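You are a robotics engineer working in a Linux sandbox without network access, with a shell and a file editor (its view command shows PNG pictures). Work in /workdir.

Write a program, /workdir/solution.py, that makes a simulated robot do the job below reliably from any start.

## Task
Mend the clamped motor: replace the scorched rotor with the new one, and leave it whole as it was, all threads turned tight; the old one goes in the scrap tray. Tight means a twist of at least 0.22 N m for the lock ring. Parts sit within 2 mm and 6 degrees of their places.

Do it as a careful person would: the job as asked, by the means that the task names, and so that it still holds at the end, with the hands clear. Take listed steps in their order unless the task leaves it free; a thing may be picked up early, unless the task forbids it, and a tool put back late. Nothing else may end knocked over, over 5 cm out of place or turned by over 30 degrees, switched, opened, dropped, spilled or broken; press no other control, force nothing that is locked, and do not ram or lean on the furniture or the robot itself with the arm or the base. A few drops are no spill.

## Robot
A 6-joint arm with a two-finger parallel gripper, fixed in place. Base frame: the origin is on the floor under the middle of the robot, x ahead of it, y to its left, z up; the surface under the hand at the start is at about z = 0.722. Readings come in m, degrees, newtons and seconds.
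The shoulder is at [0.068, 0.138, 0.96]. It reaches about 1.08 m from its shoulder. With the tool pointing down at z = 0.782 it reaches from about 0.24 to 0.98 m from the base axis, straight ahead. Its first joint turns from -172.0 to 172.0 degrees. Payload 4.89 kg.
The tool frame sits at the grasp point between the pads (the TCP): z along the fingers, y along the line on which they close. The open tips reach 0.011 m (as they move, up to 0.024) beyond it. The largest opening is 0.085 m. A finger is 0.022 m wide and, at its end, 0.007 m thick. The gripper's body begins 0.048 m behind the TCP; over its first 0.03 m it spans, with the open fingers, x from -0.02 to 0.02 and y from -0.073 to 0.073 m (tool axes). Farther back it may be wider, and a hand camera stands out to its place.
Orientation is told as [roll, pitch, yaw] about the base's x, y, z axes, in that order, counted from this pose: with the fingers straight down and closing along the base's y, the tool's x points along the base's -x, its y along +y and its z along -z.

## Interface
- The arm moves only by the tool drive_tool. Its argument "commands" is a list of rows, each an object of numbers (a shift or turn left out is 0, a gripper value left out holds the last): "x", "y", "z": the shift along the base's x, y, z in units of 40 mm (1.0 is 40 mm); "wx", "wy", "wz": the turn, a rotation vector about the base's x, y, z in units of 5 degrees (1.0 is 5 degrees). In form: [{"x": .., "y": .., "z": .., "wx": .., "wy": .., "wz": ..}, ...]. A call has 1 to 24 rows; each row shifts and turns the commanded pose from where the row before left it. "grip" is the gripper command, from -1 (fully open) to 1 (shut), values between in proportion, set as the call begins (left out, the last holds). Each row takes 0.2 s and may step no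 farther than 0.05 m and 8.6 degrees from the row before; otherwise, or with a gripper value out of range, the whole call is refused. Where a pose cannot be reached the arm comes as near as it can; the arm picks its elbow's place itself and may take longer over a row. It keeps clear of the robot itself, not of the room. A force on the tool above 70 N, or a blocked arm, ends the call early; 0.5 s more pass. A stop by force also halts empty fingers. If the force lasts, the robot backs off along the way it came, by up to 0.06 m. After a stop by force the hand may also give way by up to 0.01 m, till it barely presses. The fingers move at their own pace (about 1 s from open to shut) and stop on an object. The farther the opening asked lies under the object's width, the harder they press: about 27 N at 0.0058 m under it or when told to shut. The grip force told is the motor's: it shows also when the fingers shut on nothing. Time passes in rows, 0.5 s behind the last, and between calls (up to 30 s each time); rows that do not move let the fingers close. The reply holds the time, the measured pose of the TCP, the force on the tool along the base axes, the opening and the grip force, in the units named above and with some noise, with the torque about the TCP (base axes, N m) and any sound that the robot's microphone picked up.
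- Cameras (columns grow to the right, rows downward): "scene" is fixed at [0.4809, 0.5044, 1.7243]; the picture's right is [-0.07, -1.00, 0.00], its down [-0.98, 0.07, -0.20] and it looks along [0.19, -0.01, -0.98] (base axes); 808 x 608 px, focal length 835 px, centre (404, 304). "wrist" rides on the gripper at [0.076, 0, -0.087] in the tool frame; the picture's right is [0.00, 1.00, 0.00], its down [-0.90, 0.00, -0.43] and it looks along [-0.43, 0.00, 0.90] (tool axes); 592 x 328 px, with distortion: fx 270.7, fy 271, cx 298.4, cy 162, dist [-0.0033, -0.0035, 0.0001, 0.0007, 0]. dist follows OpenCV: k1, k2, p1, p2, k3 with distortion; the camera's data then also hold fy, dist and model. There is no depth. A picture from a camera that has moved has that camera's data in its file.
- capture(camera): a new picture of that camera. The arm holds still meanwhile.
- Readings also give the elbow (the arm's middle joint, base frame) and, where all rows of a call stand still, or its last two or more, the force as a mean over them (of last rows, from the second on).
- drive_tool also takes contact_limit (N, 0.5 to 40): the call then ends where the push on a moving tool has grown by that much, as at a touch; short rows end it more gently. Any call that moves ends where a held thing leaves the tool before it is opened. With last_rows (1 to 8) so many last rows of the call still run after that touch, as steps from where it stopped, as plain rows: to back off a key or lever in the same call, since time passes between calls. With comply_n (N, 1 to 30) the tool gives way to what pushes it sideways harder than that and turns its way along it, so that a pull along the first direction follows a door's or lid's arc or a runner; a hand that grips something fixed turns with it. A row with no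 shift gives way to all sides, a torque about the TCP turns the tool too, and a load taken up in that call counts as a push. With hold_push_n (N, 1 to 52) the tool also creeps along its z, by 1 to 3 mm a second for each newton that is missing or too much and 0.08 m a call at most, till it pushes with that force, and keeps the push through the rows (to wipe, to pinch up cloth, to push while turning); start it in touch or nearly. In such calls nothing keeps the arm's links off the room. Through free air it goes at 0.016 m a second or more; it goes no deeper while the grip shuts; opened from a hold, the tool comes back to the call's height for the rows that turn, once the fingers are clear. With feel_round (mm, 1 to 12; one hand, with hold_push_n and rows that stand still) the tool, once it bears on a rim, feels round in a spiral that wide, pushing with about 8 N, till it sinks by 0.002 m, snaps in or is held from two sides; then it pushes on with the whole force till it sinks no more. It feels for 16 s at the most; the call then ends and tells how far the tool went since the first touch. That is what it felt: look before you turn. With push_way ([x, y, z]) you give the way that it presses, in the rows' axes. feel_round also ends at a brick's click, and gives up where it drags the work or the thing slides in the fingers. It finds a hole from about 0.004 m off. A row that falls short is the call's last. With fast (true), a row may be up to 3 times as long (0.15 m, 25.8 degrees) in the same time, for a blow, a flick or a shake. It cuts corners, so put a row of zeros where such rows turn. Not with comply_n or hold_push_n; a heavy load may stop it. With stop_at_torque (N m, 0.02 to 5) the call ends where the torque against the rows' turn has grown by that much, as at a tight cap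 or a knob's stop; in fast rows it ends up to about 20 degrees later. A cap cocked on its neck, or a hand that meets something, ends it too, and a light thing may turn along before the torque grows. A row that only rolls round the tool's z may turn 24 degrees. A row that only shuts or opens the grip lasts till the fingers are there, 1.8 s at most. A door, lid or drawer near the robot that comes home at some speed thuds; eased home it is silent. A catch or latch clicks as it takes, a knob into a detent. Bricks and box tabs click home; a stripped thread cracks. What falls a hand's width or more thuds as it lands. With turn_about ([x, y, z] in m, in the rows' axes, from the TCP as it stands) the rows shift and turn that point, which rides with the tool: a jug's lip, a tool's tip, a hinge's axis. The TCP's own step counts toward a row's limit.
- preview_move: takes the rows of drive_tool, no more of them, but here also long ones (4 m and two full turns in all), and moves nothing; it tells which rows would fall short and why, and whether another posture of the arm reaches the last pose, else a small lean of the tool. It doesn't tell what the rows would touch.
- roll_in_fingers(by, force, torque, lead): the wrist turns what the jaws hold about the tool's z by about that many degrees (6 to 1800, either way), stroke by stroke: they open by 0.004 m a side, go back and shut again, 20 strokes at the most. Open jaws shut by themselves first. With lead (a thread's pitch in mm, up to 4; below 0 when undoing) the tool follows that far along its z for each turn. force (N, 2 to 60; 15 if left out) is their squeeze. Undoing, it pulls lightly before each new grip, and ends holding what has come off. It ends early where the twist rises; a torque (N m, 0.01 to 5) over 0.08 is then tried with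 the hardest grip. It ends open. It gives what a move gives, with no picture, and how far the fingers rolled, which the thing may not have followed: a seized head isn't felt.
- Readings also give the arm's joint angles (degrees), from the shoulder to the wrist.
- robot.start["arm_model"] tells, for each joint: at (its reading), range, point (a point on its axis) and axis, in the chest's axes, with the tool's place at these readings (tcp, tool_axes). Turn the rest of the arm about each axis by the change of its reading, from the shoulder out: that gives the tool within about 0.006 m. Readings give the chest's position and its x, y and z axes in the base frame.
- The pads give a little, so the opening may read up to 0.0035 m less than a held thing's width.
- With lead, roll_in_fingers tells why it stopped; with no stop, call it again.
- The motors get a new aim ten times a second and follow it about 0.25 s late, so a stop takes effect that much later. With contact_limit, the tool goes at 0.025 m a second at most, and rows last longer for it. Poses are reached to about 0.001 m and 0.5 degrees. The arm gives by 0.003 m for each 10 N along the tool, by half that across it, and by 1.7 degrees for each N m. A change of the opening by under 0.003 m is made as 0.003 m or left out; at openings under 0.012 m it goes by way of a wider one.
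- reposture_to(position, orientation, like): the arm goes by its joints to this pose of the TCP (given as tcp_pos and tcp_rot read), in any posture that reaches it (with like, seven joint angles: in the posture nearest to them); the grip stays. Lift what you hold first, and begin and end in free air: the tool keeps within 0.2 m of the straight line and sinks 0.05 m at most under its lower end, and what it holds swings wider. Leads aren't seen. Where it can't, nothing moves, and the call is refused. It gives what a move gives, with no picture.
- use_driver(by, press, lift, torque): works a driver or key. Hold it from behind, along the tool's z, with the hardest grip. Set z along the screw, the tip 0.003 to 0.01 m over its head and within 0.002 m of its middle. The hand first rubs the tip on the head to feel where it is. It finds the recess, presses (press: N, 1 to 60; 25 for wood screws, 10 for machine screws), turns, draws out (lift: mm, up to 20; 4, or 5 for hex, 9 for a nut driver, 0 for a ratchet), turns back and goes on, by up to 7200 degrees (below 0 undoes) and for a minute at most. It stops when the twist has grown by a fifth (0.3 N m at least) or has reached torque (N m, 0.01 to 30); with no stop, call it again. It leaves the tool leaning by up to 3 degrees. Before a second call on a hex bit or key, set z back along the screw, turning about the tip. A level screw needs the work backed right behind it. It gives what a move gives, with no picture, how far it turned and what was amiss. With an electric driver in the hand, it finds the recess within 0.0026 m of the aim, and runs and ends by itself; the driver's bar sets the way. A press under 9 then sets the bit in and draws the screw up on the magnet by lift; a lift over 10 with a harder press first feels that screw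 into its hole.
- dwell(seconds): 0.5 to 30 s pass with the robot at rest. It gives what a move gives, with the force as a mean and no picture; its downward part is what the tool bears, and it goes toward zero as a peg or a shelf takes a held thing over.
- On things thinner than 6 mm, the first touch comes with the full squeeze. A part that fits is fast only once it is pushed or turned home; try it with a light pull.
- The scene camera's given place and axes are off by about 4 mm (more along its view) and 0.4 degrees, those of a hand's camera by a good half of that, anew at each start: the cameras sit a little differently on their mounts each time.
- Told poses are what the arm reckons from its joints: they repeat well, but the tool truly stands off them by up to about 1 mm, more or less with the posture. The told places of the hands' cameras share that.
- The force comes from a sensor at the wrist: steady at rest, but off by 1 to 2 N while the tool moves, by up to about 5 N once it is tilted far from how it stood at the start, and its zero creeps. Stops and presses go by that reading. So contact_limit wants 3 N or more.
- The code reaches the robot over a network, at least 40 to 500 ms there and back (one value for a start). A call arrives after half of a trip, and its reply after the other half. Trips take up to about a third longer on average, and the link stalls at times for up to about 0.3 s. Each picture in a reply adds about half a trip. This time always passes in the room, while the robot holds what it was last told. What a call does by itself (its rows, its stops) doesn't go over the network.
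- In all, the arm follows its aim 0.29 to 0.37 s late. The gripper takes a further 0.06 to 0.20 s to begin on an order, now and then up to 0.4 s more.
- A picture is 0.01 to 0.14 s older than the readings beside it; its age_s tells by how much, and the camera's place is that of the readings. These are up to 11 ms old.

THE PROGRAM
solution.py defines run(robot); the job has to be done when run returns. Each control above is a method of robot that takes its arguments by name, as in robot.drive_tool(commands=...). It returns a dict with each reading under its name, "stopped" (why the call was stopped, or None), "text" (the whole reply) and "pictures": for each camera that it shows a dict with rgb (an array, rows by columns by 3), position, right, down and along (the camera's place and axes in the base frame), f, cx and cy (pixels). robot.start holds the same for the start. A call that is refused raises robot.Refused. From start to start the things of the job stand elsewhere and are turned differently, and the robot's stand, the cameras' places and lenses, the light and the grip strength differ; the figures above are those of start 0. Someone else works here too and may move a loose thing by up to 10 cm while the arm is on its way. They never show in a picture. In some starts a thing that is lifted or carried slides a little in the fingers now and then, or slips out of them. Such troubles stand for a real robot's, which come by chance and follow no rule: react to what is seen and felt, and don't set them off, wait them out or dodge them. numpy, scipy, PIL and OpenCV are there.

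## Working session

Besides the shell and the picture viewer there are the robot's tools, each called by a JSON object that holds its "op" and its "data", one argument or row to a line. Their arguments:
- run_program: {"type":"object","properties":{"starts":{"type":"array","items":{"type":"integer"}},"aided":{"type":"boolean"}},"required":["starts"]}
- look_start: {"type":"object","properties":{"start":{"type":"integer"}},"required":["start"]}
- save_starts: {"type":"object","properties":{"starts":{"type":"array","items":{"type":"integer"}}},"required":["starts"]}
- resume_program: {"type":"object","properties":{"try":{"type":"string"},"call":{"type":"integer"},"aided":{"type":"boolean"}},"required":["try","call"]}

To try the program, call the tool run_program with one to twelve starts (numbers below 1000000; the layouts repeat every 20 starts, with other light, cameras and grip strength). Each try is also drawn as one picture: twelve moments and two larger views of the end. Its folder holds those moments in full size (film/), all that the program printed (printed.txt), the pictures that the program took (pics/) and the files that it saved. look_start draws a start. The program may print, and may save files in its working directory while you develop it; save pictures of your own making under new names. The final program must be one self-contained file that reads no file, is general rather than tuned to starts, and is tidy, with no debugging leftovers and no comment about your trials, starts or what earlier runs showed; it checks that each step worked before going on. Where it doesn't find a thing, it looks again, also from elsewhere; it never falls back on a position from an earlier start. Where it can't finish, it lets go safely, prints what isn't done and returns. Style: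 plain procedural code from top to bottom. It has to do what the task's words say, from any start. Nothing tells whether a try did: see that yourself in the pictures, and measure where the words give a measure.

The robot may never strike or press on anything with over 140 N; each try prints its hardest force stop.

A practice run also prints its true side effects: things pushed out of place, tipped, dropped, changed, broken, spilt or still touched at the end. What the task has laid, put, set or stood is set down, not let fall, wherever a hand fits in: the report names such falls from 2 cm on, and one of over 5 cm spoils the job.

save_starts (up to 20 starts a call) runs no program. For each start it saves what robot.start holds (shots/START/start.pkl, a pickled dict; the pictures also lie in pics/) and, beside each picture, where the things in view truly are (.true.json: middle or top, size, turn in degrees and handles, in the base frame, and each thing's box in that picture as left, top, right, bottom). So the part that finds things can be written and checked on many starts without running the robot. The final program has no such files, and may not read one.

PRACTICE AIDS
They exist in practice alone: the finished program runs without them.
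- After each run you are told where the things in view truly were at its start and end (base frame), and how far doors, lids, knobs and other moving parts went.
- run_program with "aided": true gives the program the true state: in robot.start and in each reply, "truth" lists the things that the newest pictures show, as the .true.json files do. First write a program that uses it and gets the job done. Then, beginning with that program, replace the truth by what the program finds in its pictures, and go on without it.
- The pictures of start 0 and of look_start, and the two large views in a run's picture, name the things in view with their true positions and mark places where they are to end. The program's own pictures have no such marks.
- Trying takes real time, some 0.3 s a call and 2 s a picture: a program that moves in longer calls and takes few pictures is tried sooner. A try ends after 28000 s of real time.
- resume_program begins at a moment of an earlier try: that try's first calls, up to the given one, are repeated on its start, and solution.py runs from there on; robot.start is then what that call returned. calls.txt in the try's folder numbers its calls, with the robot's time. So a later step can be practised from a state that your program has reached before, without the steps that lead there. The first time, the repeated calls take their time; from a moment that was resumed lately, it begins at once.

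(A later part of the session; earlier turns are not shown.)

View /workdir/z1.png

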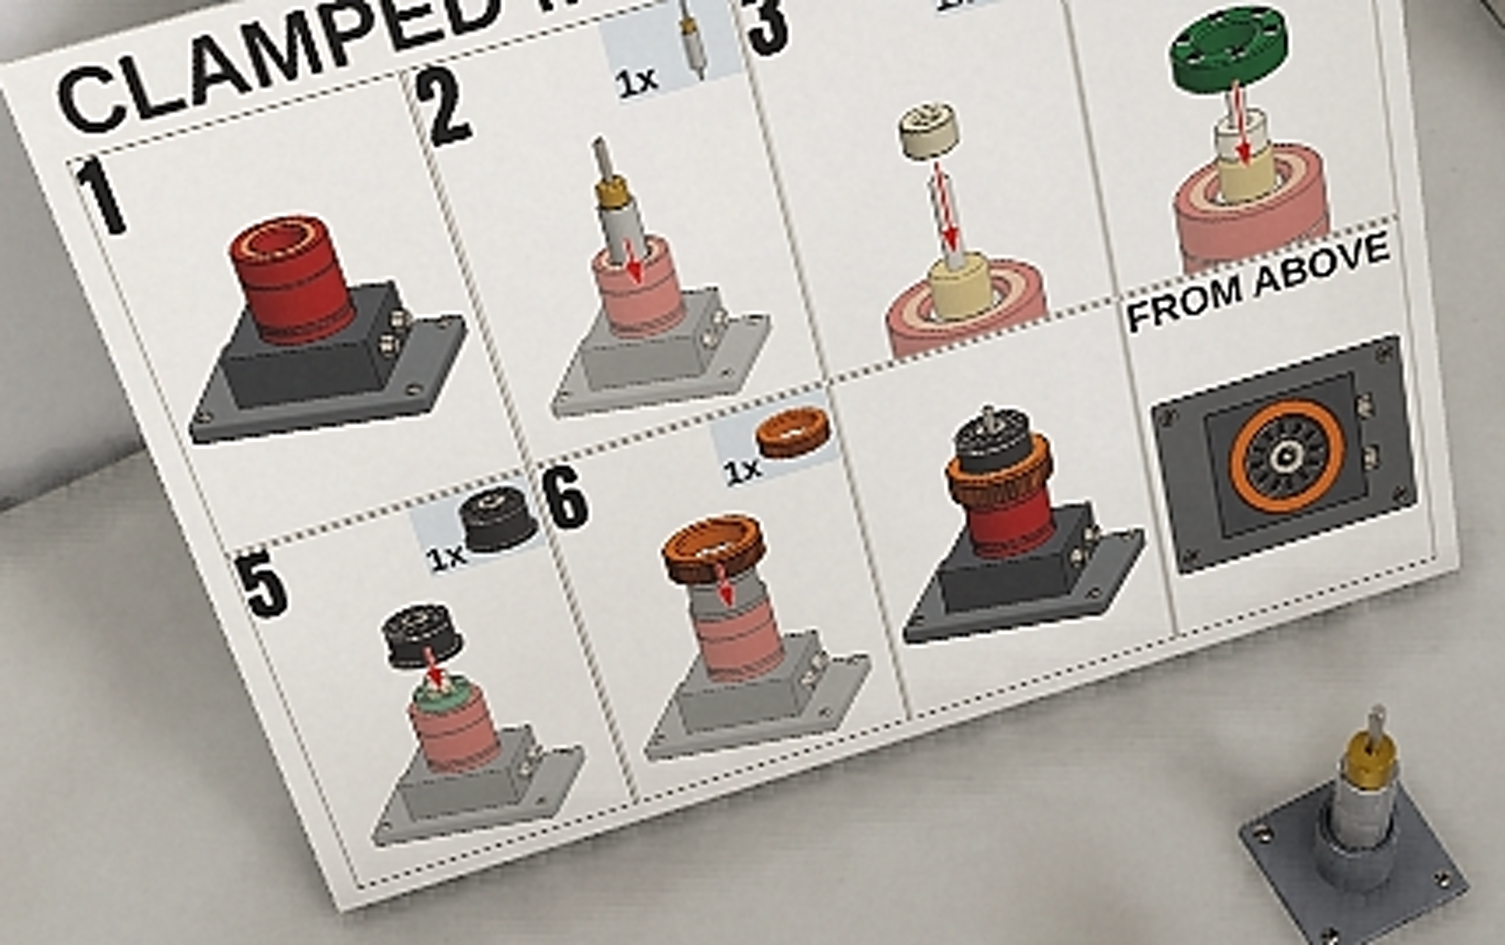

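View /workdir/z2.png

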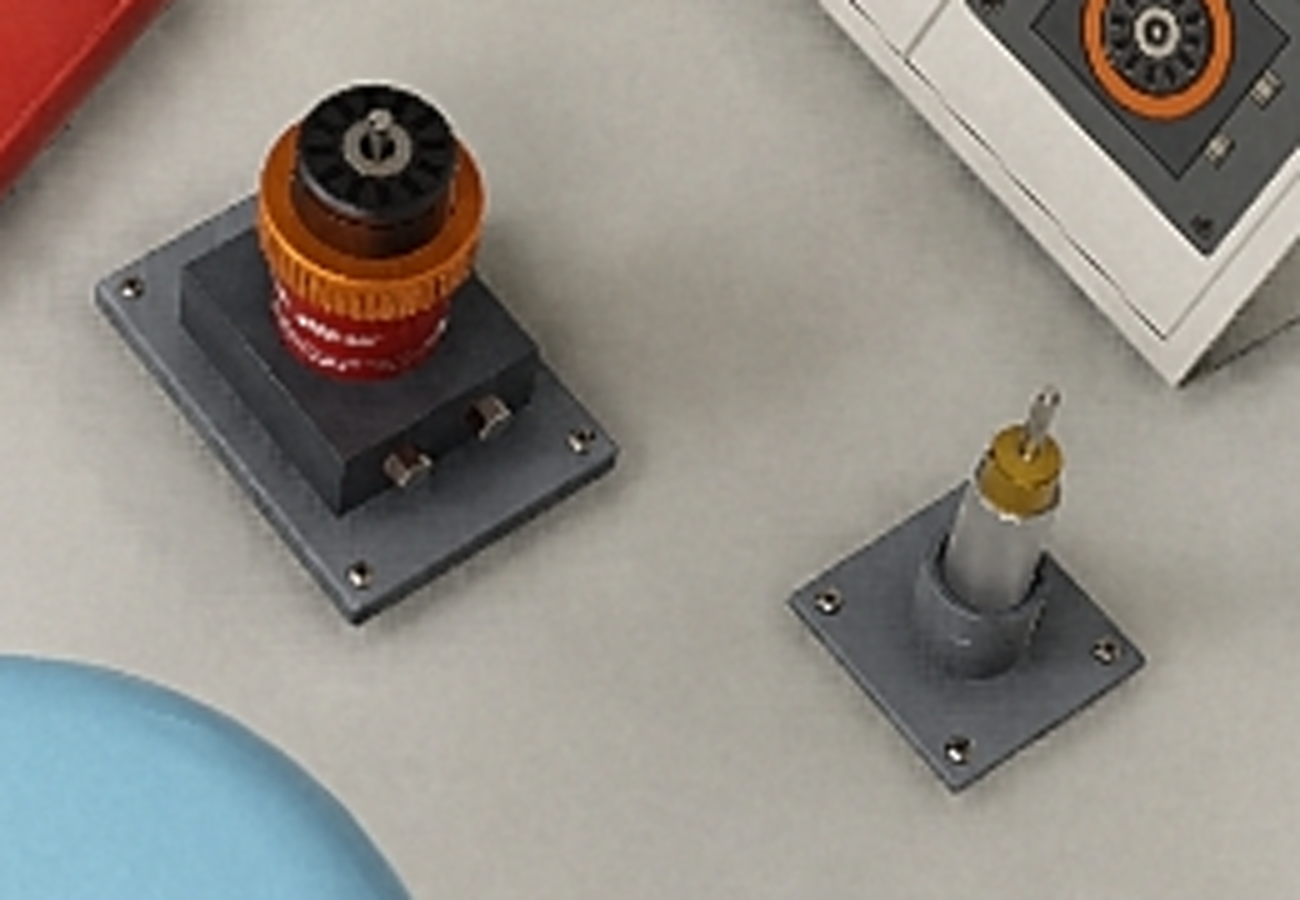

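View /workdir/z3.png

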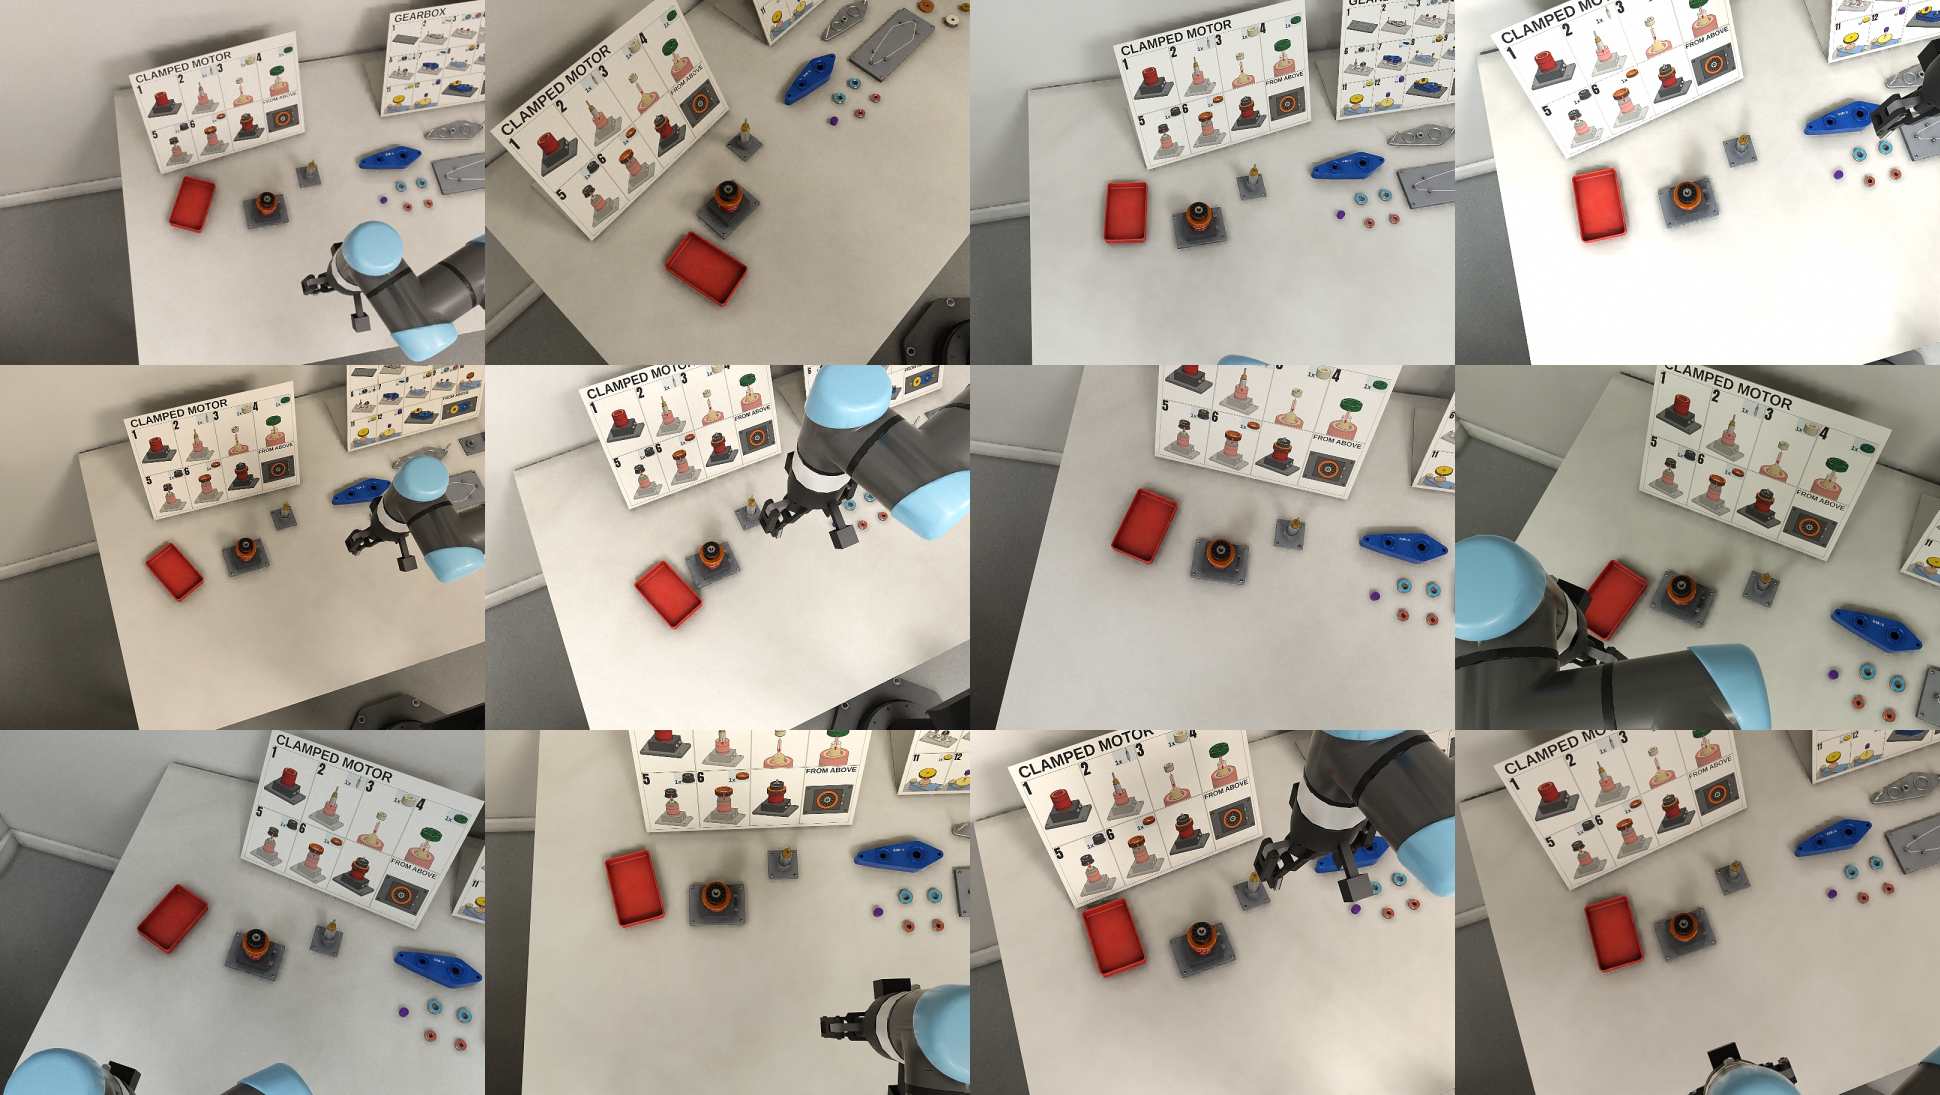

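```bash
mkdir -p /workdir/dev; cd /workdir; cat > dev/lib.py <<'E'
import numpy as np, cv2, pickle
from scipy.spatial.transform import Rotation as Rot
S={}
R0=np.diag([-1.,1.,-1.])
def note(r,tag=''):
    S['r']=r
    print(tag,'t=%.1f'%r['time_s'],r['tcp_pos'],r['tcp_rot'],'F',r['wrist_force'],'T',r['ft_torque'],'gap',r['finger_gap'],r['finger_force'],'stop',r['stopped'])
    ex=[l for l in r['text'].split('\n') if not l.startswith(('time_s','tcp_','wrist_force','ft_torque','finger_','joint','elbow','chest'))]
    if ex: print('     ',ex)
    return r
def init(robot):
    S['robot']=robot; note(robot.start,'start'); S['n']=0
def pos(): return np.array(S['r']['tcp_pos'])
def rot(): return Rot.from_euler('xyz',S['r']['tcp_rot'],degrees=True)
def rows(d,w,step=0.04,turn=8):
    n=max(1,int(np.ceil(max(np.linalg.norm(d)/step,np.linalg.norm(w)/turn))))
    return [dict(x=d[0]/n/.04,y=d[1]/n/.04,z=d[2]/n/.04,wx=w[0]/n/5,wy=w[1]/n/5,wz=w[2]/n/5) for _ in range(n)]
def go(p,e=(0,0,0),step=0.04,tag='go',**kw):
    w=(Rot.from_euler('xyz',e,degrees=True)*rot().inv()).as_rotvec(degrees=True)
    rs=rows(np.array(p)-pos(),w,step)
    while rs:
        r=note(S['robot'].drive_tool(commands=rs[:24],**kw),tag); rs=rs[24:]
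        if r['stopped']: break
    return r
def by(d,w=(0,0,0),step=0.04,tag='by',**kw):
    return note(S['robot'].drive_tool(commands=rows(np.array(d,float),np.array(w,float),step),**kw),tag)
def grip(gap,n=1):
    g=float(np.clip(1-2*gap/0.085,-1,1))
    return note(S['robot'].drive_tool(commands=[{}]*n,grip=g),'grip %.4f'%gap)
def snap(name,cam='wrist'):
    r=S['robot'].capture(camera=cam); S['r']=r
    pickle.dump(r,open(name+'.pkl','wb'))
    cv2.imwrite(name+'.png',cv2.resize(r['pictures'][cam]['rgb'][...,::-1],None,fx=2.5,fy=2.5,interpolation=cv2.INTER_CUBIC))
    return r
def truth(name,r=None):
    r=r or S['r']
    for t in r.get('truth',[]):
        if t['name']==name: return t
def ptruth():
    for t in S['r'].get('truth',[]):
        if 'bearing' not in t['name'] : print('   T',t)
E
cat > dev/e1.py <<'E'
def run(robot):
    init(robot)
    print(robot.start['truth'])
    m=np.array([.685,.45,0])
    go([.62,.45,1.0]); snap('a0')
    go([.685,.45,.90]); snap('a1')
    go([.685,.45,.86]); snap('a2'); ptruth()
    go([.685,.45,.92])
    go([.765,.315,.92])
    go([.765,.315,.86]); snap('a3')
    go([.765,.315,.98])
    go([.80,.42,.98],(0,-25,0)); snap('a4')
    go([.80,.54,.98],(0,-25,0)); snap('a5')
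    go([.62,.45,.98])
    go([.62,.45,.84],(0,-40,0)); snap('a6')
    go([.62,.45,.98])
    snap('s0','scene')
E
cat dev/lib.py dev/e1.py > solution.py
```

```text
(no output)
```

{"op": "run_program", "data": {
  "starts": [0],
  "aided": true
}}

```text
start 0: the program crashed; ended at 3 s after 2 calls; force stops 0; side effects: none; picture: runs/002_start0/film.png
truly, at the start (base frame, m): new rotor middle [0.765, 0.315, 0.778], turned -90.0 degrees; end bell middle [0.685, 0.45, 0.812], turned -90.0 degrees; lock ring middle [0.685, 0.45, 0.799], turned -90.0 degrees; scorched rotor middle [0.685, 0.45, 0.784], turned -90.0 degrees; scrap tray top [0.729, 0.626, 0.726], turned -105.0 degrees; small red bearing middle [0.63, 0.075, 0.726], turned -90.0 degrees; spur retainer middle [0.66, 0.133, 0.729], turned -90.0 degrees; small red bearing middle [0.63, 0.017, 0.726], turned -90.0 degrees; large blue bearing middle [0.69, 0.075, 0.726], turned -90.0 degrees; large blue bearing middle [0.69, 0.017, 0.726], turned -90.0 degrees; gearbox cover middle [0.77, 0.085, 0.737], turned -90.0 degrees
truly, at the end (base frame, m): new rotor middle [0.765, 0.315, 0.778], turned -90.0 degrees; end bell middle [0.685, 0.45, 0.812], turned -90.0 degrees; lock ring middle [0.685, 0.45, 0.799], turned -90.0 degrees; scorched rotor middle [0.685, 0.45, 0.784], turned -90.0 degrees; scrap tray top [0.729, 0.626, 0.726], turned -105.0 degrees; scrap tray middle [0.729, 0.626, 0.734], turned -105.0 degrees; motor leaflet middle [0.965, 0.498, 0.855], turned -97.0 degrees; spur retainer middle [0.66, 0.133, 0.729], turned -90.0 degrees
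start t=0.0 [0.5501, 0.1057, 1.0373] [0.0, 0.0, 0.0] F [0.0, 0.0, 0.0] T [0.0, 0.0, 0.0] gap 0.0853 0.0 stop None
[{'name': 'new rotor', 'centre': [0.765, 0.315, 0.778], 'size': [0.02, 0.02, 0.104], 'yaw': -90.0, 'tilt': 0, 'foot_top_z': [0.726, 0.83]}, {'name': 'end bell', 'centre': [0.685, 0.45, 0.812], 'size': [0.042, 0.042, 0.024], 'yaw': -90.0, 'tilt': 0, 'foot_top_z': [0.8, 0.824]}, {'name': 'lock ring', 'centre': [0.685, 0.45, 0.799], 'size': [0.052, 0.052, 0.015], 'yaw': -90.0, 'tilt': 0, 'foot_top_z': [0.792, 0.807]}, {'name': 'scorched rotor', 'centre': [0.685, 0.45, 0.784], 'size': [0.02, 0.02, 0.104], 'yaw': -90.0, 'tilt': 0, 'foot_top_z': [0.732, 0.836]}, {'name': 'scrap tray', 'top': [0.729, 0.626, 0.726], 'size': [0.08, 0.13], 'yaw': -105.0}, {'name': 'small red bearing', 'centre': [0.63, 0.075, 0.726], 'size': [0.022, 0.022, 0.008], 'yaw': -90.0, 'tilt': 0, 'foot_top_z': [0.722, 0.73]}, {'name': 'spur retainer', 'centre': [0.66, 0.133, 0.729], 'size': [0.017, 0.017, 0.014], 'yaw': -90.0, 'tilt': 0, 'foot_top_z': [0.722, 0.736]}, {'name': 'small red bearing', 'centre': [0.63, 0.017, 0.726], 'size': [0.022, 0.022, 0.008], 'yaw': -90.0, 'tilt': 0, 'foot_top_z': [0.722, 0.73]}, {'name': 'large blue bearing', 'centre': [0.69, 0.075, 0.726], 'size': [0.028, 0.028, 0.008], 'yaw': -90.0, 'tilt': 0, 'foot_top_z': [0.722, 0.73]}, {'name': 'large blue bearing', 'centre': [0.69, 0.017, 0.726], 'size': [0.028, 0.028, 0.008], 'yaw': -90.0, 'tilt': 0, 'foot_top_z': [0.722, 0.73]}, {'name': 'gearbox cover', 'centre': [0.77, 0.085, 0.737], 'size': [0.172, 0.059, 0.031], 'yaw': -90.0, 'tilt': 0, 'foot_top_z': [0.722, 0.753]}]
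go t=2.7 [0.6202, 0.4508, 1.0007] [-0.1, 0.0, 0.0] F [-0.5, -0.6, 0.0] T [0.07, -0.09, 0.01] gap 0.0853 0.0 stop None
Traceback (most recent call last):
  File "solution.py", line 47, in run
    go([.685,.45,.90]); snap('a1')
    ~~^^^^^^^^^^^^^^^^
  File "solution.py", line 19, in go
    w=(Rot.from_euler('xyz',e,degrees=True)*rot().inv()).as_rotvec(degrees=True)
                                            ~~~^^
  File "solution.py", line 14, in rot
    def rot(): return Rot.from_euler('xyz',S['r']['tcp_rot'],degrees=True)
                                           ~~~~~~^^^^^^^^^^^
KeyError: 'tcp_rot'
```

```bash
cd /workdir; ls -R runs/002_start0; cat runs/002_start0/calls.txt; python3 -c "
import pickle
r=pickle.load(open('runs/002_start0/a0.pkl','rb'))
print({k:v for k,v in r.items() if k not in('pictures',)})
print({k:v for k,v in r['pictures']['wrist'].items() if k!='rgb'})
"
sed -i "s/r=S\['robot'\].capture(camera=cam); S\['r'\]=r/r=S['robot'].capture(camera=cam); r={**S['r'],**r}; S['r']=r/" dev/lib.py
sed -i "/print(robot.start\['truth'\])/d" dev/e1.py
cat dev/lib.py dev/e1.py > solution.py
```

```text
runs/002_start0:
a0.pkl
a0.png
calls.txt
film
film.png
pics
printed.txt
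solution.py

runs/002_start0/film:
00_0s.png
01_0s.png
02_0s.png
03_0s.png
04_0s.png
05_0s.png
06_3s.png
07_3s.png
08_3s.png
09_3s.png
10_3s.png
11_3s.png

runs/002_start0/pics:
000_scene.json
000_scene.png
000_wrist.json
000_wrist.png
002_wrist.json
002_wrist.png
1 2.7 s drive_tool
2 2.9 s capture
{'stopped': None, 'text': 'taken', 'taken': '', 'truth': [{'name': 'new rotor', 'centre': [0.765, 0.315, 0.778], 'size': [0.02, 0.02, 0.104], 'yaw': -90.0, 'tilt': 0, 'foot_top_z': [0.726, 0.83]}, {'name': 'end bell', 'centre': [0.685, 0.45, 0.812], 'size': [0.042, 0.042, 0.024], 'yaw': -90.0, 'tilt': 0, 'foot_top_z': [0.8, 0.824]}, {'name': 'lock ring', 'centre': [0.685, 0.45, 0.799], 'size': [0.052, 0.052, 0.015], 'yaw': -90.0, 'tilt': 0, 'foot_top_z': [0.792, 0.807]}, {'name': 'scorched rotor', 'centre': [0.685, 0.45, 0.784], 'size': [0.02, 0.02, 0.104], 'yaw': -90.0, 'tilt': 0, 'foot_top_z': [0.732, 0.836]}, {'name': 'scrap tray', 'top': [0.729, 0.626, 0.726], 'size': [0.08, 0.13], 'yaw': -105.0}, {'name': 'scrap tray', 'centre': [0.729, 0.626, 0.734], 'size': [0.09, 0.14, 0.024], 'yaw': -105.0, 'tilt': 0, 'foot_top_z': [0.722, 0.746]}, {'name': 'motor leaflet', 'centre': [0.965, 0.498, 0.855], 'size': [0.42, 0.193, 0.265], 'yaw': -97.0, 'tilt': 0, 'foot_top_z': [0.722, 0.987]}, {'name': 'spur retainer', 'centre': [0.66, 0.133, 0.729], 'size': [0.017, 0.017, 0.014], 'yaw': -90.0, 'tilt': 0, 'foot_top_z': [0.722, 0.736]}]}
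{'position': array([0.5442, 0.4504, 1.0875]), 'right': array([ 2.e-04,  1.e+00, -8.e-04]), 'down': array([9.027e-01, 1.000e-04, 4.302e-01]), 'along': array([ 4.302e-01, -9.000e-04, -9.027e-01]), 'f': 270.7, 'cx': 298.4, 'cy': 162.0, 'fy': 271.0, 'dist': array([-0.0033, -0.0035,  0.0001,  0.0007,  0.    ]), 'model': 'radial', 'age_s': 0.046}
```

{"op": "run_program", "data": {
  "starts": [0],
  "aided": true
}}

```text
start 0: the program ran to its end; ended at 24 s after 20 calls; force stops 0; side effects: none; picture: runs/003_start0/film.png
truly, at the start (base frame, m): new rotor middle [0.765, 0.315, 0.778], turned -90.0 degrees; end bell middle [0.685, 0.45, 0.812], turned -90.0 degrees; lock ring middle [0.685, 0.45, 0.799], turned -90.0 degrees; scorched rotor middle [0.685, 0.45, 0.784], turned -90.0 degrees; scrap tray top [0.729, 0.626, 0.726], turned -105.0 degrees; small red bearing middle [0.63, 0.075, 0.726], turned -90.0 degrees; spur retainer middle [0.66, 0.133, 0.729], turned -90.0 degrees; small red bearing middle [0.63, 0.017, 0.726], turned -90.0 degrees; large blue bearing middle [0.69, 0.075, 0.726], turned -90.0 degrees; large blue bearing middle [0.69, 0.017, 0.726], turned -90.0 degrees; gearbox cover middle [0.77, 0.085, 0.737], turned -90.0 degrees
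truly, at the end (base frame, m): new rotor middle [0.765, 0.315, 0.778], turned -90.0 degrees; end bell middle [0.685, 0.45, 0.812], turned -90.0 degrees; lock ring middle [0.685, 0.45, 0.799], turned -90.0 degrees; scorched rotor middle [0.685, 0.45, 0.784], turned -90.0 degrees; scrap tray top [0.729, 0.626, 0.726], turned -105.0 degrees; scrap tray middle [0.729, 0.626, 0.734], turned -105.0 degrees; motor leaflet middle [0.965, 0.498, 0.855], turned -97.0 degrees; spur retainer middle [0.66, 0.133, 0.729], turned -90.0 degrees
-0.3] T [0.09, -0.05, 0.0] gap 0.0853 0.0 stop None
go t=5.7 [0.6846, 0.4494, 0.8598] [0.2, -0.2, 0.0] F [-0.2, -0.2, 0.4] T [0.01, -0.04, 0.01] gap 0.0853 0.1 stop None
   T {'name': 'new rotor', 'centre': [0.765, 0.315, 0.778], 'size': [0.02, 0.02, 0.104], 'yaw': -90.0, 'tilt': 0, 'foot_top_z': [0.726, 0.83]}
   T {'name': 'end bell', 'centre': [0.685, 0.45, 0.812], 'size': [0.042, 0.042, 0.024], 'yaw': -90.0, 'tilt': 0, 'foot_top_z': [0.8, 0.824]}
   T {'name': 'lock ring', 'centre': [0.685, 0.45, 0.799], 'size': [0.052, 0.052, 0.015], 'yaw': -90.0, 'tilt': 0, 'foot_top_z': [0.792, 0.807]}
   T {'name': 'scorched rotor', 'centre': [0.685, 0.45, 0.784], 'size': [0.02, 0.02, 0.104], 'yaw': -90.0, 'tilt': 0, 'foot_top_z': [0.732, 0.836]}
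   T {'name': 'scrap tray', 'top': [0.729, 0.626, 0.726], 'size': [0.08, 0.13], 'yaw': -105.0}
   T {'name': 'scrap tray', 'centre': [0.729, 0.626, 0.734], 'size': [0.09, 0.14, 0.024], 'yaw': -105.0, 'tilt': 0, 'foot_top_z': [0.722, 0.746]}
   T {'name': 'motor leaflet', 'centre': [0.965, 0.498, 0.855], 'size': [0.42, 0.193, 0.265], 'yaw': -97.0, 'tilt': 0, 'foot_top_z': [0.722, 0.987]}
   T {'name': 'spur retainer', 'centre': [0.66, 0.133, 0.729], 'size': [0.017, 0.017, 0.014], 'yaw': -90.0, 'tilt': 0, 'foot_top_z': [0.722, 0.736]}
   T {'name': 'gearbox cover', 'centre': [0.77, 0.085, 0.737], 'size': [0.172, 0.059, 0.031], 'yaw': -90.0, 'tilt': 0, 'foot_top_z': [0.722, 0.753]}
go t=7.2 [0.6854, 0.4497, 0.9208] [-0.1, 0.1, 0.0] F [0.0, 0.3, -0.3] T [-0.05, -0.01, 0.0] gap 0.0853 0.0 stop None
go t=9.0 [0.7649, 0.3146, 0.92] [0.0, 0.2, 0.0] F [-1.0, 0.6, -0.4] T [-0.1, -0.14, -0.02] gap 0.0853 0.0 stop None
go t=10.2 [0.7642, 0.3161, 0.8599] [-0.2, -0.3, 0.0] F [-0.7, -0.1, 0.6] T [0.01, -0.1, 0.01] gap 0.0853 0.0 stop None
go t=12.0 [0.7649, 0.3149, 0.9804] [0.0, 0.0, 0.0] F [0.2, -0.2, -0.5] T [0.02, 0.03, -0.01] gap 0.0853 0.1 stop None
go t=13.6 [0.8005, 0.4192, 0.9797] [0.0, -24.5, 0.0] F [-0.1, 0.4, -0.2] T [-0.06, -0.05, -0.02] gap 0.0853 0.0 stop None
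go t=16.4 [0.8005, 0.5397, 0.98] [0.4, -25.5, -0.2] F [0.9, -0.2, 0.8] T [0.01, 0.13, 0.01] gap 0.0853 0.0 stop None
go t=19.5 [0.6201, 0.4505, 0.98] [-0.1, -0.1, 0.3] F [-0.3, 0.1, -0.3] T [-0.02, -0.06, 0.01] gap 0.0853 0.1 stop None
go t=21.4 [0.6203, 0.4505, 0.8402] [0.2, -39.7, -0.4] F [0.4, 0.2, 0.3] T [-0.02, 0.04, 0.0] gap 0.0853 0.0 stop None
go t=23.5 [0.6193, 0.4494, 0.9797] [0.1, -0.2, 0.1] F [-0.2, 0.3, 0.1] T [-0.05, -0.03, 0.0] gap 0.0853 0.1 stop None
```

```bash
cd /workdir/runs/003_start0; cat > /workdir/dev/mont.py <<'E'
import sys,cv2,numpy as np
out=sys.argv[1]; nc=int(sys.argv[2]); sc=float(sys.argv[3])
ims=[cv2.resize(cv2.imread(f),None,fx=sc,fy=sc,interpolation=cv2.INTER_AREA if sc<1 else cv2.INTER_CUBIC) for f in sys.argv[4:]]
for im,f in zip(ims,sys.argv[4:]): cv2.putText(im,'/'.join(f.split('/')[-2:])[-34:],(4,16),0,.5,(255,0,255),1)
h=max(i.shape[0] for i in ims); w=max(i.shape[1] for i in ims)
ims=[np.pad(i,((0,h-i.shape[0]),(0,w-i.shape[1]),(0,0))) for i in ims]
while len(ims)%nc: ims.append(np.zeros_like(ims[0]))
cv2.imwrite(out,np.vstack([np.hstack(ims[i:i+nc]) for i in range(0,len(ims),nc)]))
E
python3 /workdir/dev/mont.py /workdir/v.png 2 0.66 a0.png a1.png a2.png a3.png a4.png a6.png
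```

```text
(no output)
```

View /workdir/v.png

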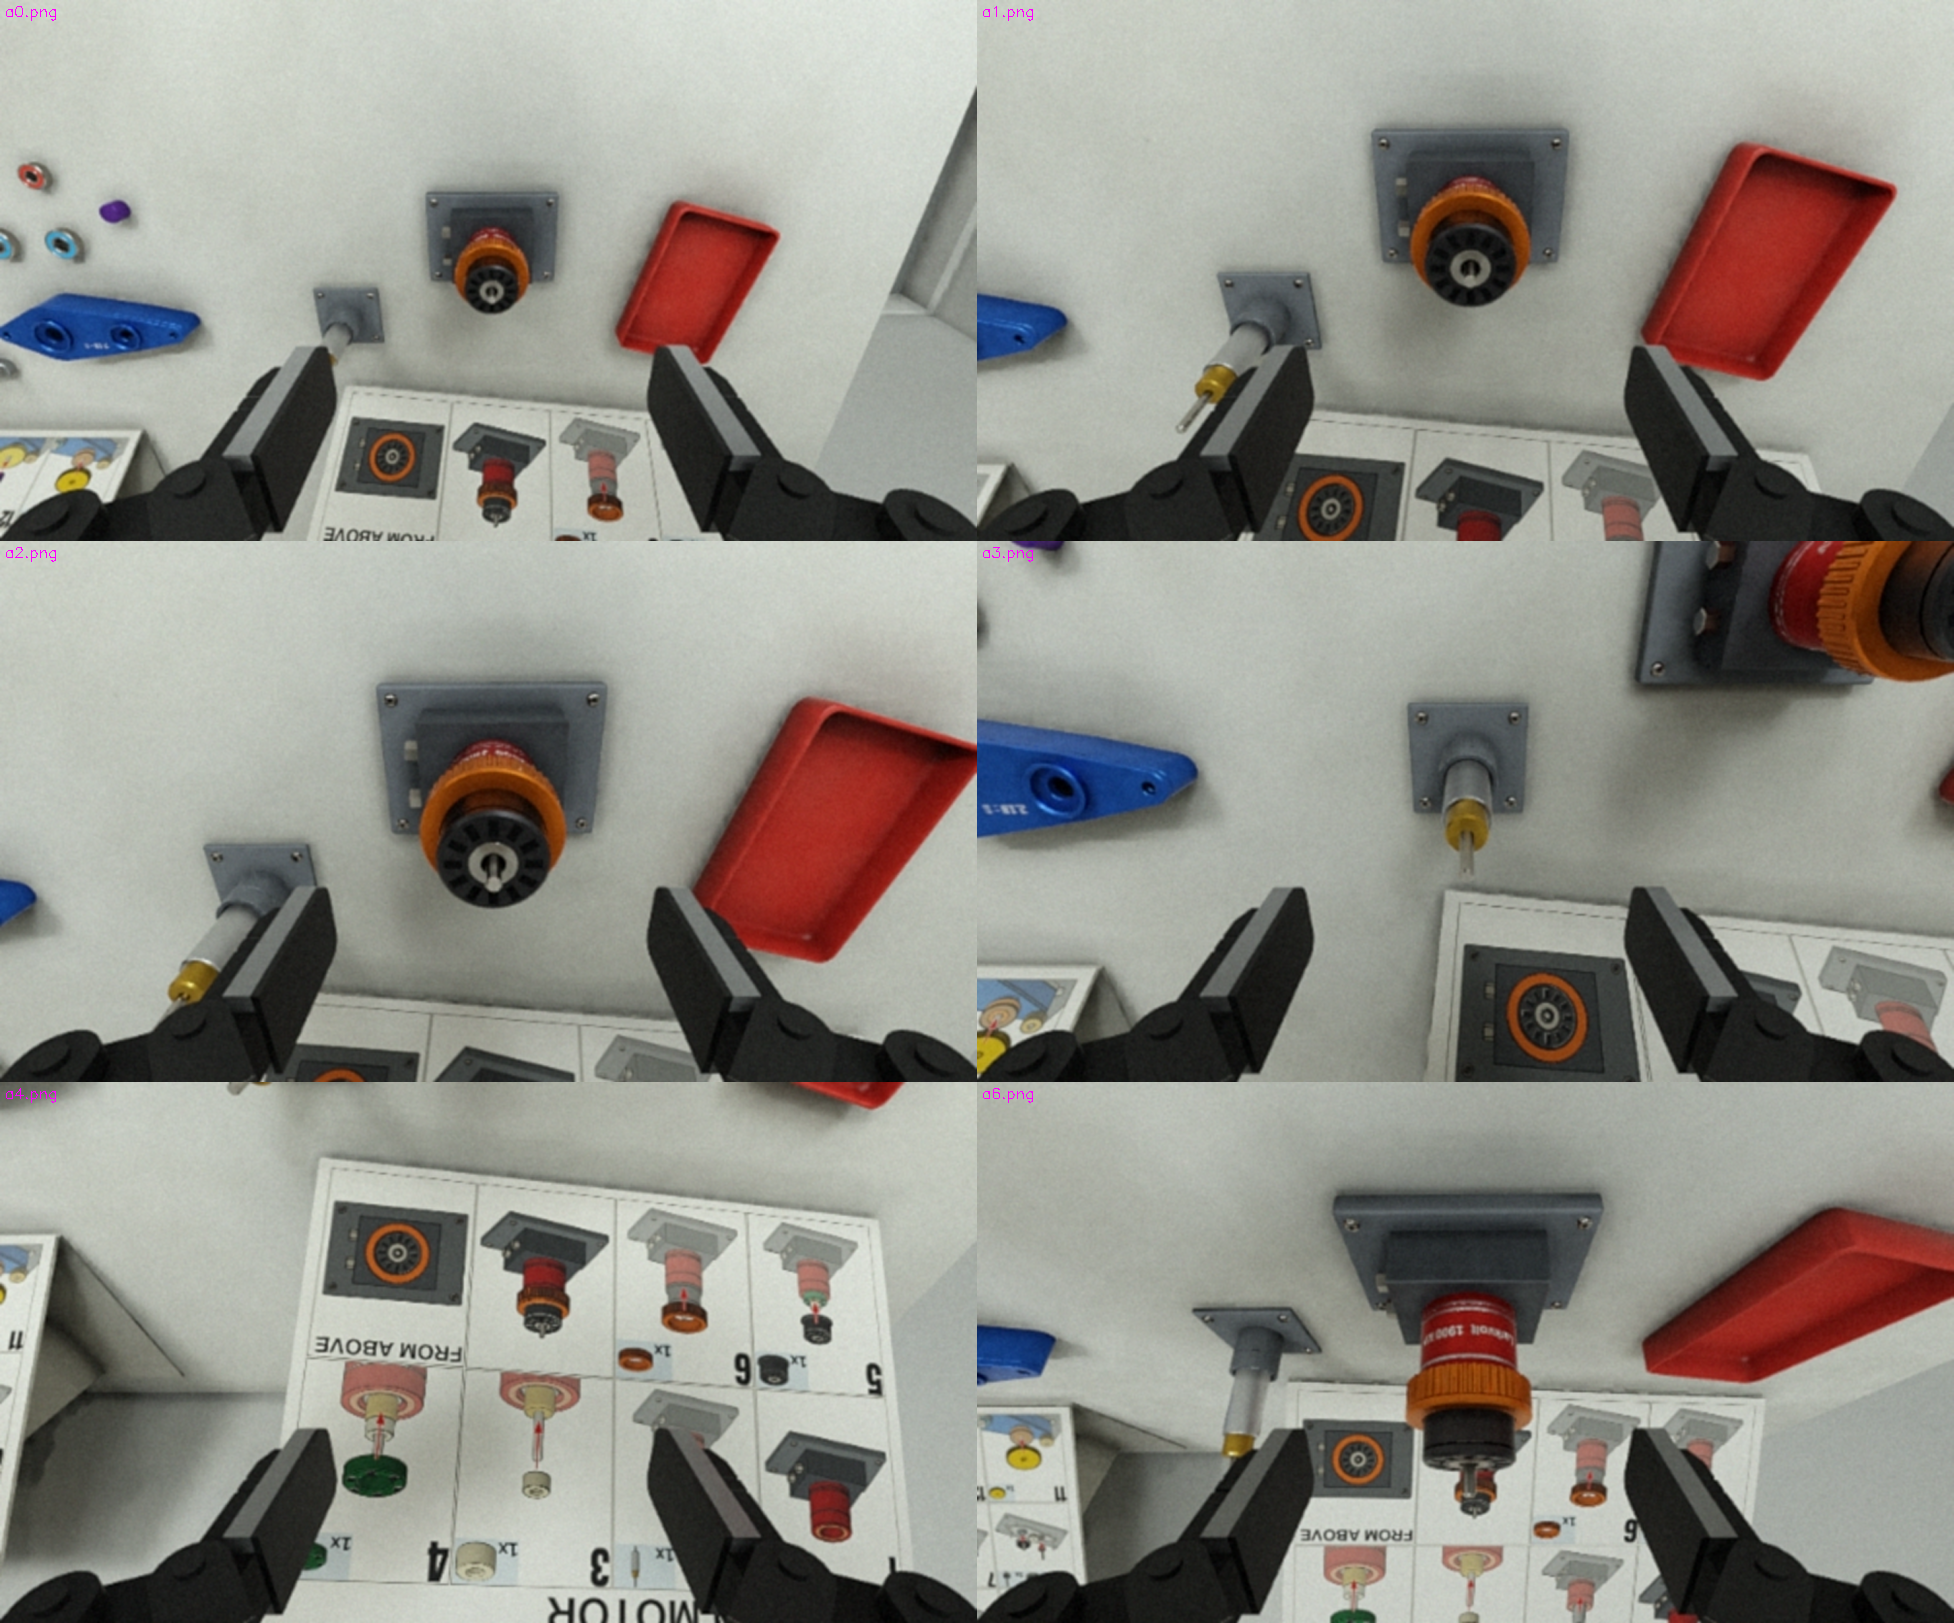

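```bash
cd /workdir; cat >> dev/lib.py <<'E'
def roll(**kw):
    return note(S['robot'].roll_in_fingers(**kw),'roll %s'%kw)
def pt(*names):
    for t in S['r'].get('truth',[]):
        if not names or any(n in t['name'] for n in names): print('   T',t)
E
cat > dev/e2.py <<'E'
def run(robot):
    init(robot)
    go([.685,.45,1.0])
    go([.685,.45,.86])
    go([.685,.45,.812]); snap('b0')
    grip(0.062); snap('b1')
    for i in range(5):
        roll(by=-180,force=30,lead=-1.5); snap('c%d'%i); pt('lock','bell')
E
cat dev/lib.py dev/e2.py > solution.py
```

```text
(no output)
```

{"op": "run_program", "data": {
  "starts": [0],
  "aided": true
}}

```text
start 0: the program ran to its end; ended at 104 s after 16 calls; force stops 0; side effects: none; picture: runs/004_start0/film.png
truly, at the start (base frame, m): new rotor middle [0.765, 0.315, 0.778], turned -90.0 degrees; end bell middle [0.685, 0.45, 0.812], turned -90.0 degrees; lock ring middle [0.685, 0.45, 0.799], turned -90.0 degrees; scorched rotor middle [0.685, 0.45, 0.784], turned -90.0 degrees; scrap tray top [0.729, 0.626, 0.726], turned -105.0 degrees; small red bearing middle [0.63, 0.075, 0.726], turned -90.0 degrees; spur retainer middle [0.66, 0.133, 0.729], turned -90.0 degrees; small red bearing middle [0.63, 0.017, 0.726], turned -90.0 degrees; large blue bearing middle [0.69, 0.075, 0.726], turned -90.0 degrees; large blue bearing middle [0.69, 0.017, 0.726], turned -90.0 degrees; gearbox cover middle [0.77, 0.085, 0.737], turned -90.0 degrees
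truly, at the end (base frame, m): new rotor middle [0.765, 0.315, 0.778], turned -90.0 degrees; end bell middle [0.685, 0.45, 0.812], turned -90.0 degrees; lock ring middle [0.685, 0.45, 0.802], turned 89.0 degrees; scorched rotor middle [0.685, 0.45, 0.784], turned -90.0 degrees; scrap tray top [0.729, 0.626, 0.726], turned -105.0 degrees; scrap tray middle [0.729, 0.626, 0.734], turned -105.0 degrees; motor leaflet middle [0.965, 0.498, 0.855], turned -97.0 degrees; gearbox cover middle [0.77, 0.085, 0.737], turned -90.0 degrees; large blue bearing middle [0.69, 0.075, 0.726], turned -90.0 degrees; large blue bearing middle [0.69, 0.017, 0.726], turned -90.0 degrees; small red bearing middle [0.63, 0.017, 0.726], turned -90.0 degrees
top None
      ['mean force: [0.38, 0.23, -0.05]', 'fingers rolled: -180.0', 'strokes: 2']
   T {'name': 'end bell', 'centre': [0.685, 0.45, 0.812], 'size': [0.042, 0.042, 0.024], 'yaw': -90.0, 'tilt': 0, 'foot_top_z': [0.8, 0.824]}
   T {'name': 'lock ring', 'centre': [0.685, 0.45, 0.8], 'size': [0.052, 0.052, 0.015], 'yaw': 90.0, 'tilt': 0, 'foot_top_z': [0.792, 0.807]}
roll {'by': -180, 'force': 30, 'lead': -1.5} t=40.9 [0.6854, 0.4499, 0.8128] [-0.4, -0.2, 179.8] F [-0.1, -0.1, -0.4] T [0.0, -0.01, 0.01] gap 0.0653 0.0 stop None
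      ['mean force: [0.02, -0.03, -0.29]', 'fingers rolled: -180.0', 'strokes: 2']
   T {'name': 'end bell', 'centre': [0.685, 0.45, 0.812], 'size': [0.042, 0.042, 0.024], 'yaw': -90.0, 'tilt': 0, 'foot_top_z': [0.8, 0.824]}
   T {'name': 'lock ring', 'centre': [0.685, 0.45, 0.8], 'size': [0.052, 0.052, 0.015], 'yaw': -90.0, 'tilt': 0, 'foot_top_z': [0.793, 0.808]}
roll {'by': -180, 'force': 30, 'lead': -1.5} t=61.8 [0.6841, 0.4502, 0.8133] [0.6, -0.4, 179.7] F [-0.6, -0.3, 0.1] T [0.03, -0.08, -0.01] gap 0.0653 0.2 stop None
      ['mean force: [-0.48, -0.34, -0.17]', 'fingers rolled: -180.0', 'strokes: 2']
   T {'name': 'end bell', 'centre': [0.685, 0.45, 0.812], 'size': [0.042, 0.042, 0.024], 'yaw': -90.0, 'tilt': 0, 'foot_top_z': [0.8, 0.824]}
   T {'name': 'lock ring', 'centre': [0.685, 0.45, 0.801], 'size': [0.052, 0.052, 0.015], 'yaw': 89.0, 'tilt': 0, 'foot_top_z': [0.793, 0.808]}
roll {'by': -180, 'force': 30, 'lead': -1.5} t=82.1 [0.6855, 0.45, 0.8143] [0.4, -0.3, 179.8] F [0.1, -0.6, -0.5] T [0.07, 0.01, 0.01] gap 0.0653 0.0 stop None
      ['mean force: [0.1, -0.67, -0.64]', 'fingers rolled: -180.0', 'strokes: 2']
   T {'name': 'end bell', 'centre': [0.685, 0.45, 0.812], 'size': [0.042, 0.042, 0.024], 'yaw': -90.0, 'tilt': 0, 'foot_top_z': [0.8, 0.824]}
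   T {'name': 'lock ring', 'centre': [0.685, 0.45, 0.801], 'size': [0.052, 0.052, 0.015], 'yaw': -91.0, 'tilt': 0, 'foot_top_z': [0.794, 0.809]}
roll {'by': -180, 'force': 30, 'lead': -1.5} t=103.3 [0.6841, 0.4502, 0.8149] [0.1, -0.3, 179.8] F [-0.5, 1.1, 0.3] T [-0.18, -0.1, 0.0] gap 0.0653 0.0 stop None
      ['mean force: [-0.43, 1.16, 0.29]', 'fingers rolled: -180.0', 'strokes: 2']
   T {'name': 'end bell', 'centre': [0.685, 0.45, 0.812], 'size': [0.042, 0.042, 0.024], 'yaw': -90.0, 'tilt': 0, 'foot_top_z': [0.8, 0.824]}
   T {'name': 'lock ring', 'centre': [0.685, 0.45, 0.802], 'size': [0.052, 0.052, 0.015], 'yaw': 89.0, 'tilt': 0, 'foot_top_z': [0.794, 0.809]}
```

```bash
cd /workdir/runs/004_start0; cat printed.txt | cut -c1-250 | head -12; cat calls.txt; python3 /workdir/dev/mont.py /workdir/v.png 2 0.66 b0.png b1.png c0.png c4.png
```

```text
start t=0.0 [0.5501, 0.1057, 1.0373] [0.0, 0.0, 0.0] F [0.0, 0.0, 0.0] T [0.0, 0.0, 0.0] gap 0.0853 0.0 stop None
go t=3.6 [0.6854, 0.4493, 1.0004] [0.0, 0.0, 0.0] F [-0.6, 0.1, 0.0] T [-0.03, -0.09, -0.01] gap 0.0853 0.0 stop None
go t=5.2 [0.685, 0.4494, 0.8606] [-0.1, 0.1, 0.0] F [1.2, 0.1, 0.5] T [-0.03, 0.16, 0.01] gap 0.0853 0.0 stop None
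go t=6.3 [0.6852, 0.4505, 0.8112] [-0.1, 0.1, 0.0] F [-0.1, -0.3, 0.3] T [0.03, -0.01, 0.02] gap 0.0853 0.0 stop None
grip 0.0620 t=8.9 [0.6852, 0.4505, 0.8115] [0.0, 0.0, 0.0] F [-0.1, -0.2, 0.5] T [0.02, -0.01, 0.01] gap 0.0626 0.0 stop None
      ['mean force: [-0.18, -0.08, 0.27]']
roll {'by': -180, 'force': 30, 'lead': -1.5} t=20.3 [0.6842, 0.4502, 0.8122] [-0.8, -0.1, -180.0] F [0.3, 0.2, -0.1] T [-0.05, 0.03, -0.01] gap 0.0653 0.1 stop None
      ['mean force: [0.38, 0.23, -0.05]', 'fingers rolled: -180.0', 'strokes: 2']
   T {'name': 'end bell', 'centre': [0.685, 0.45, 0.812], 'size': [0.042, 0.042, 0.024], 'yaw': -90.0, 'tilt': 0, 'foot_top_z': [0.8, 0.824]}
   T {'name': 'lock ring', 'centre': [0.685, 0.45, 0.8], 'size': [0.052, 0.052, 0.015], 'yaw': 90.0, 'tilt': 0, 'foot_top_z': [0.792, 0.807]}
roll {'by': -180, 'force': 30, 'lead': -1.5} t=40.9 [0.6854, 0.4499, 0.8128] [-0.4, -0.2, 179.8] F [-0.1, -0.1, -0.4] T [0.0, -0.01, 0.01] gap 0.0653 0.0 stop None
      ['mean force: [0.02, -0.03, -0.29]', 'fingers rolled: -180.0', 'strokes: 2']
1 3.6 s drive_tool
2 5.2 s drive_tool
3 6.3 s drive_tool
4 6.5 s capture
5 8.9 s drive_tool
6 9.1 s capture
7 20.3 s roll_in_fingers
8 20.5 s capture
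9 40.9 s roll_in_fingers
10 41.1 s capture
11 61.8 s roll_in_fingers
12 62.0 s capture
13 82.1 s roll_in_fingers
14 82.3 s capture
15 103.3 s roll_in_fingers
16 103.5 s capture
```

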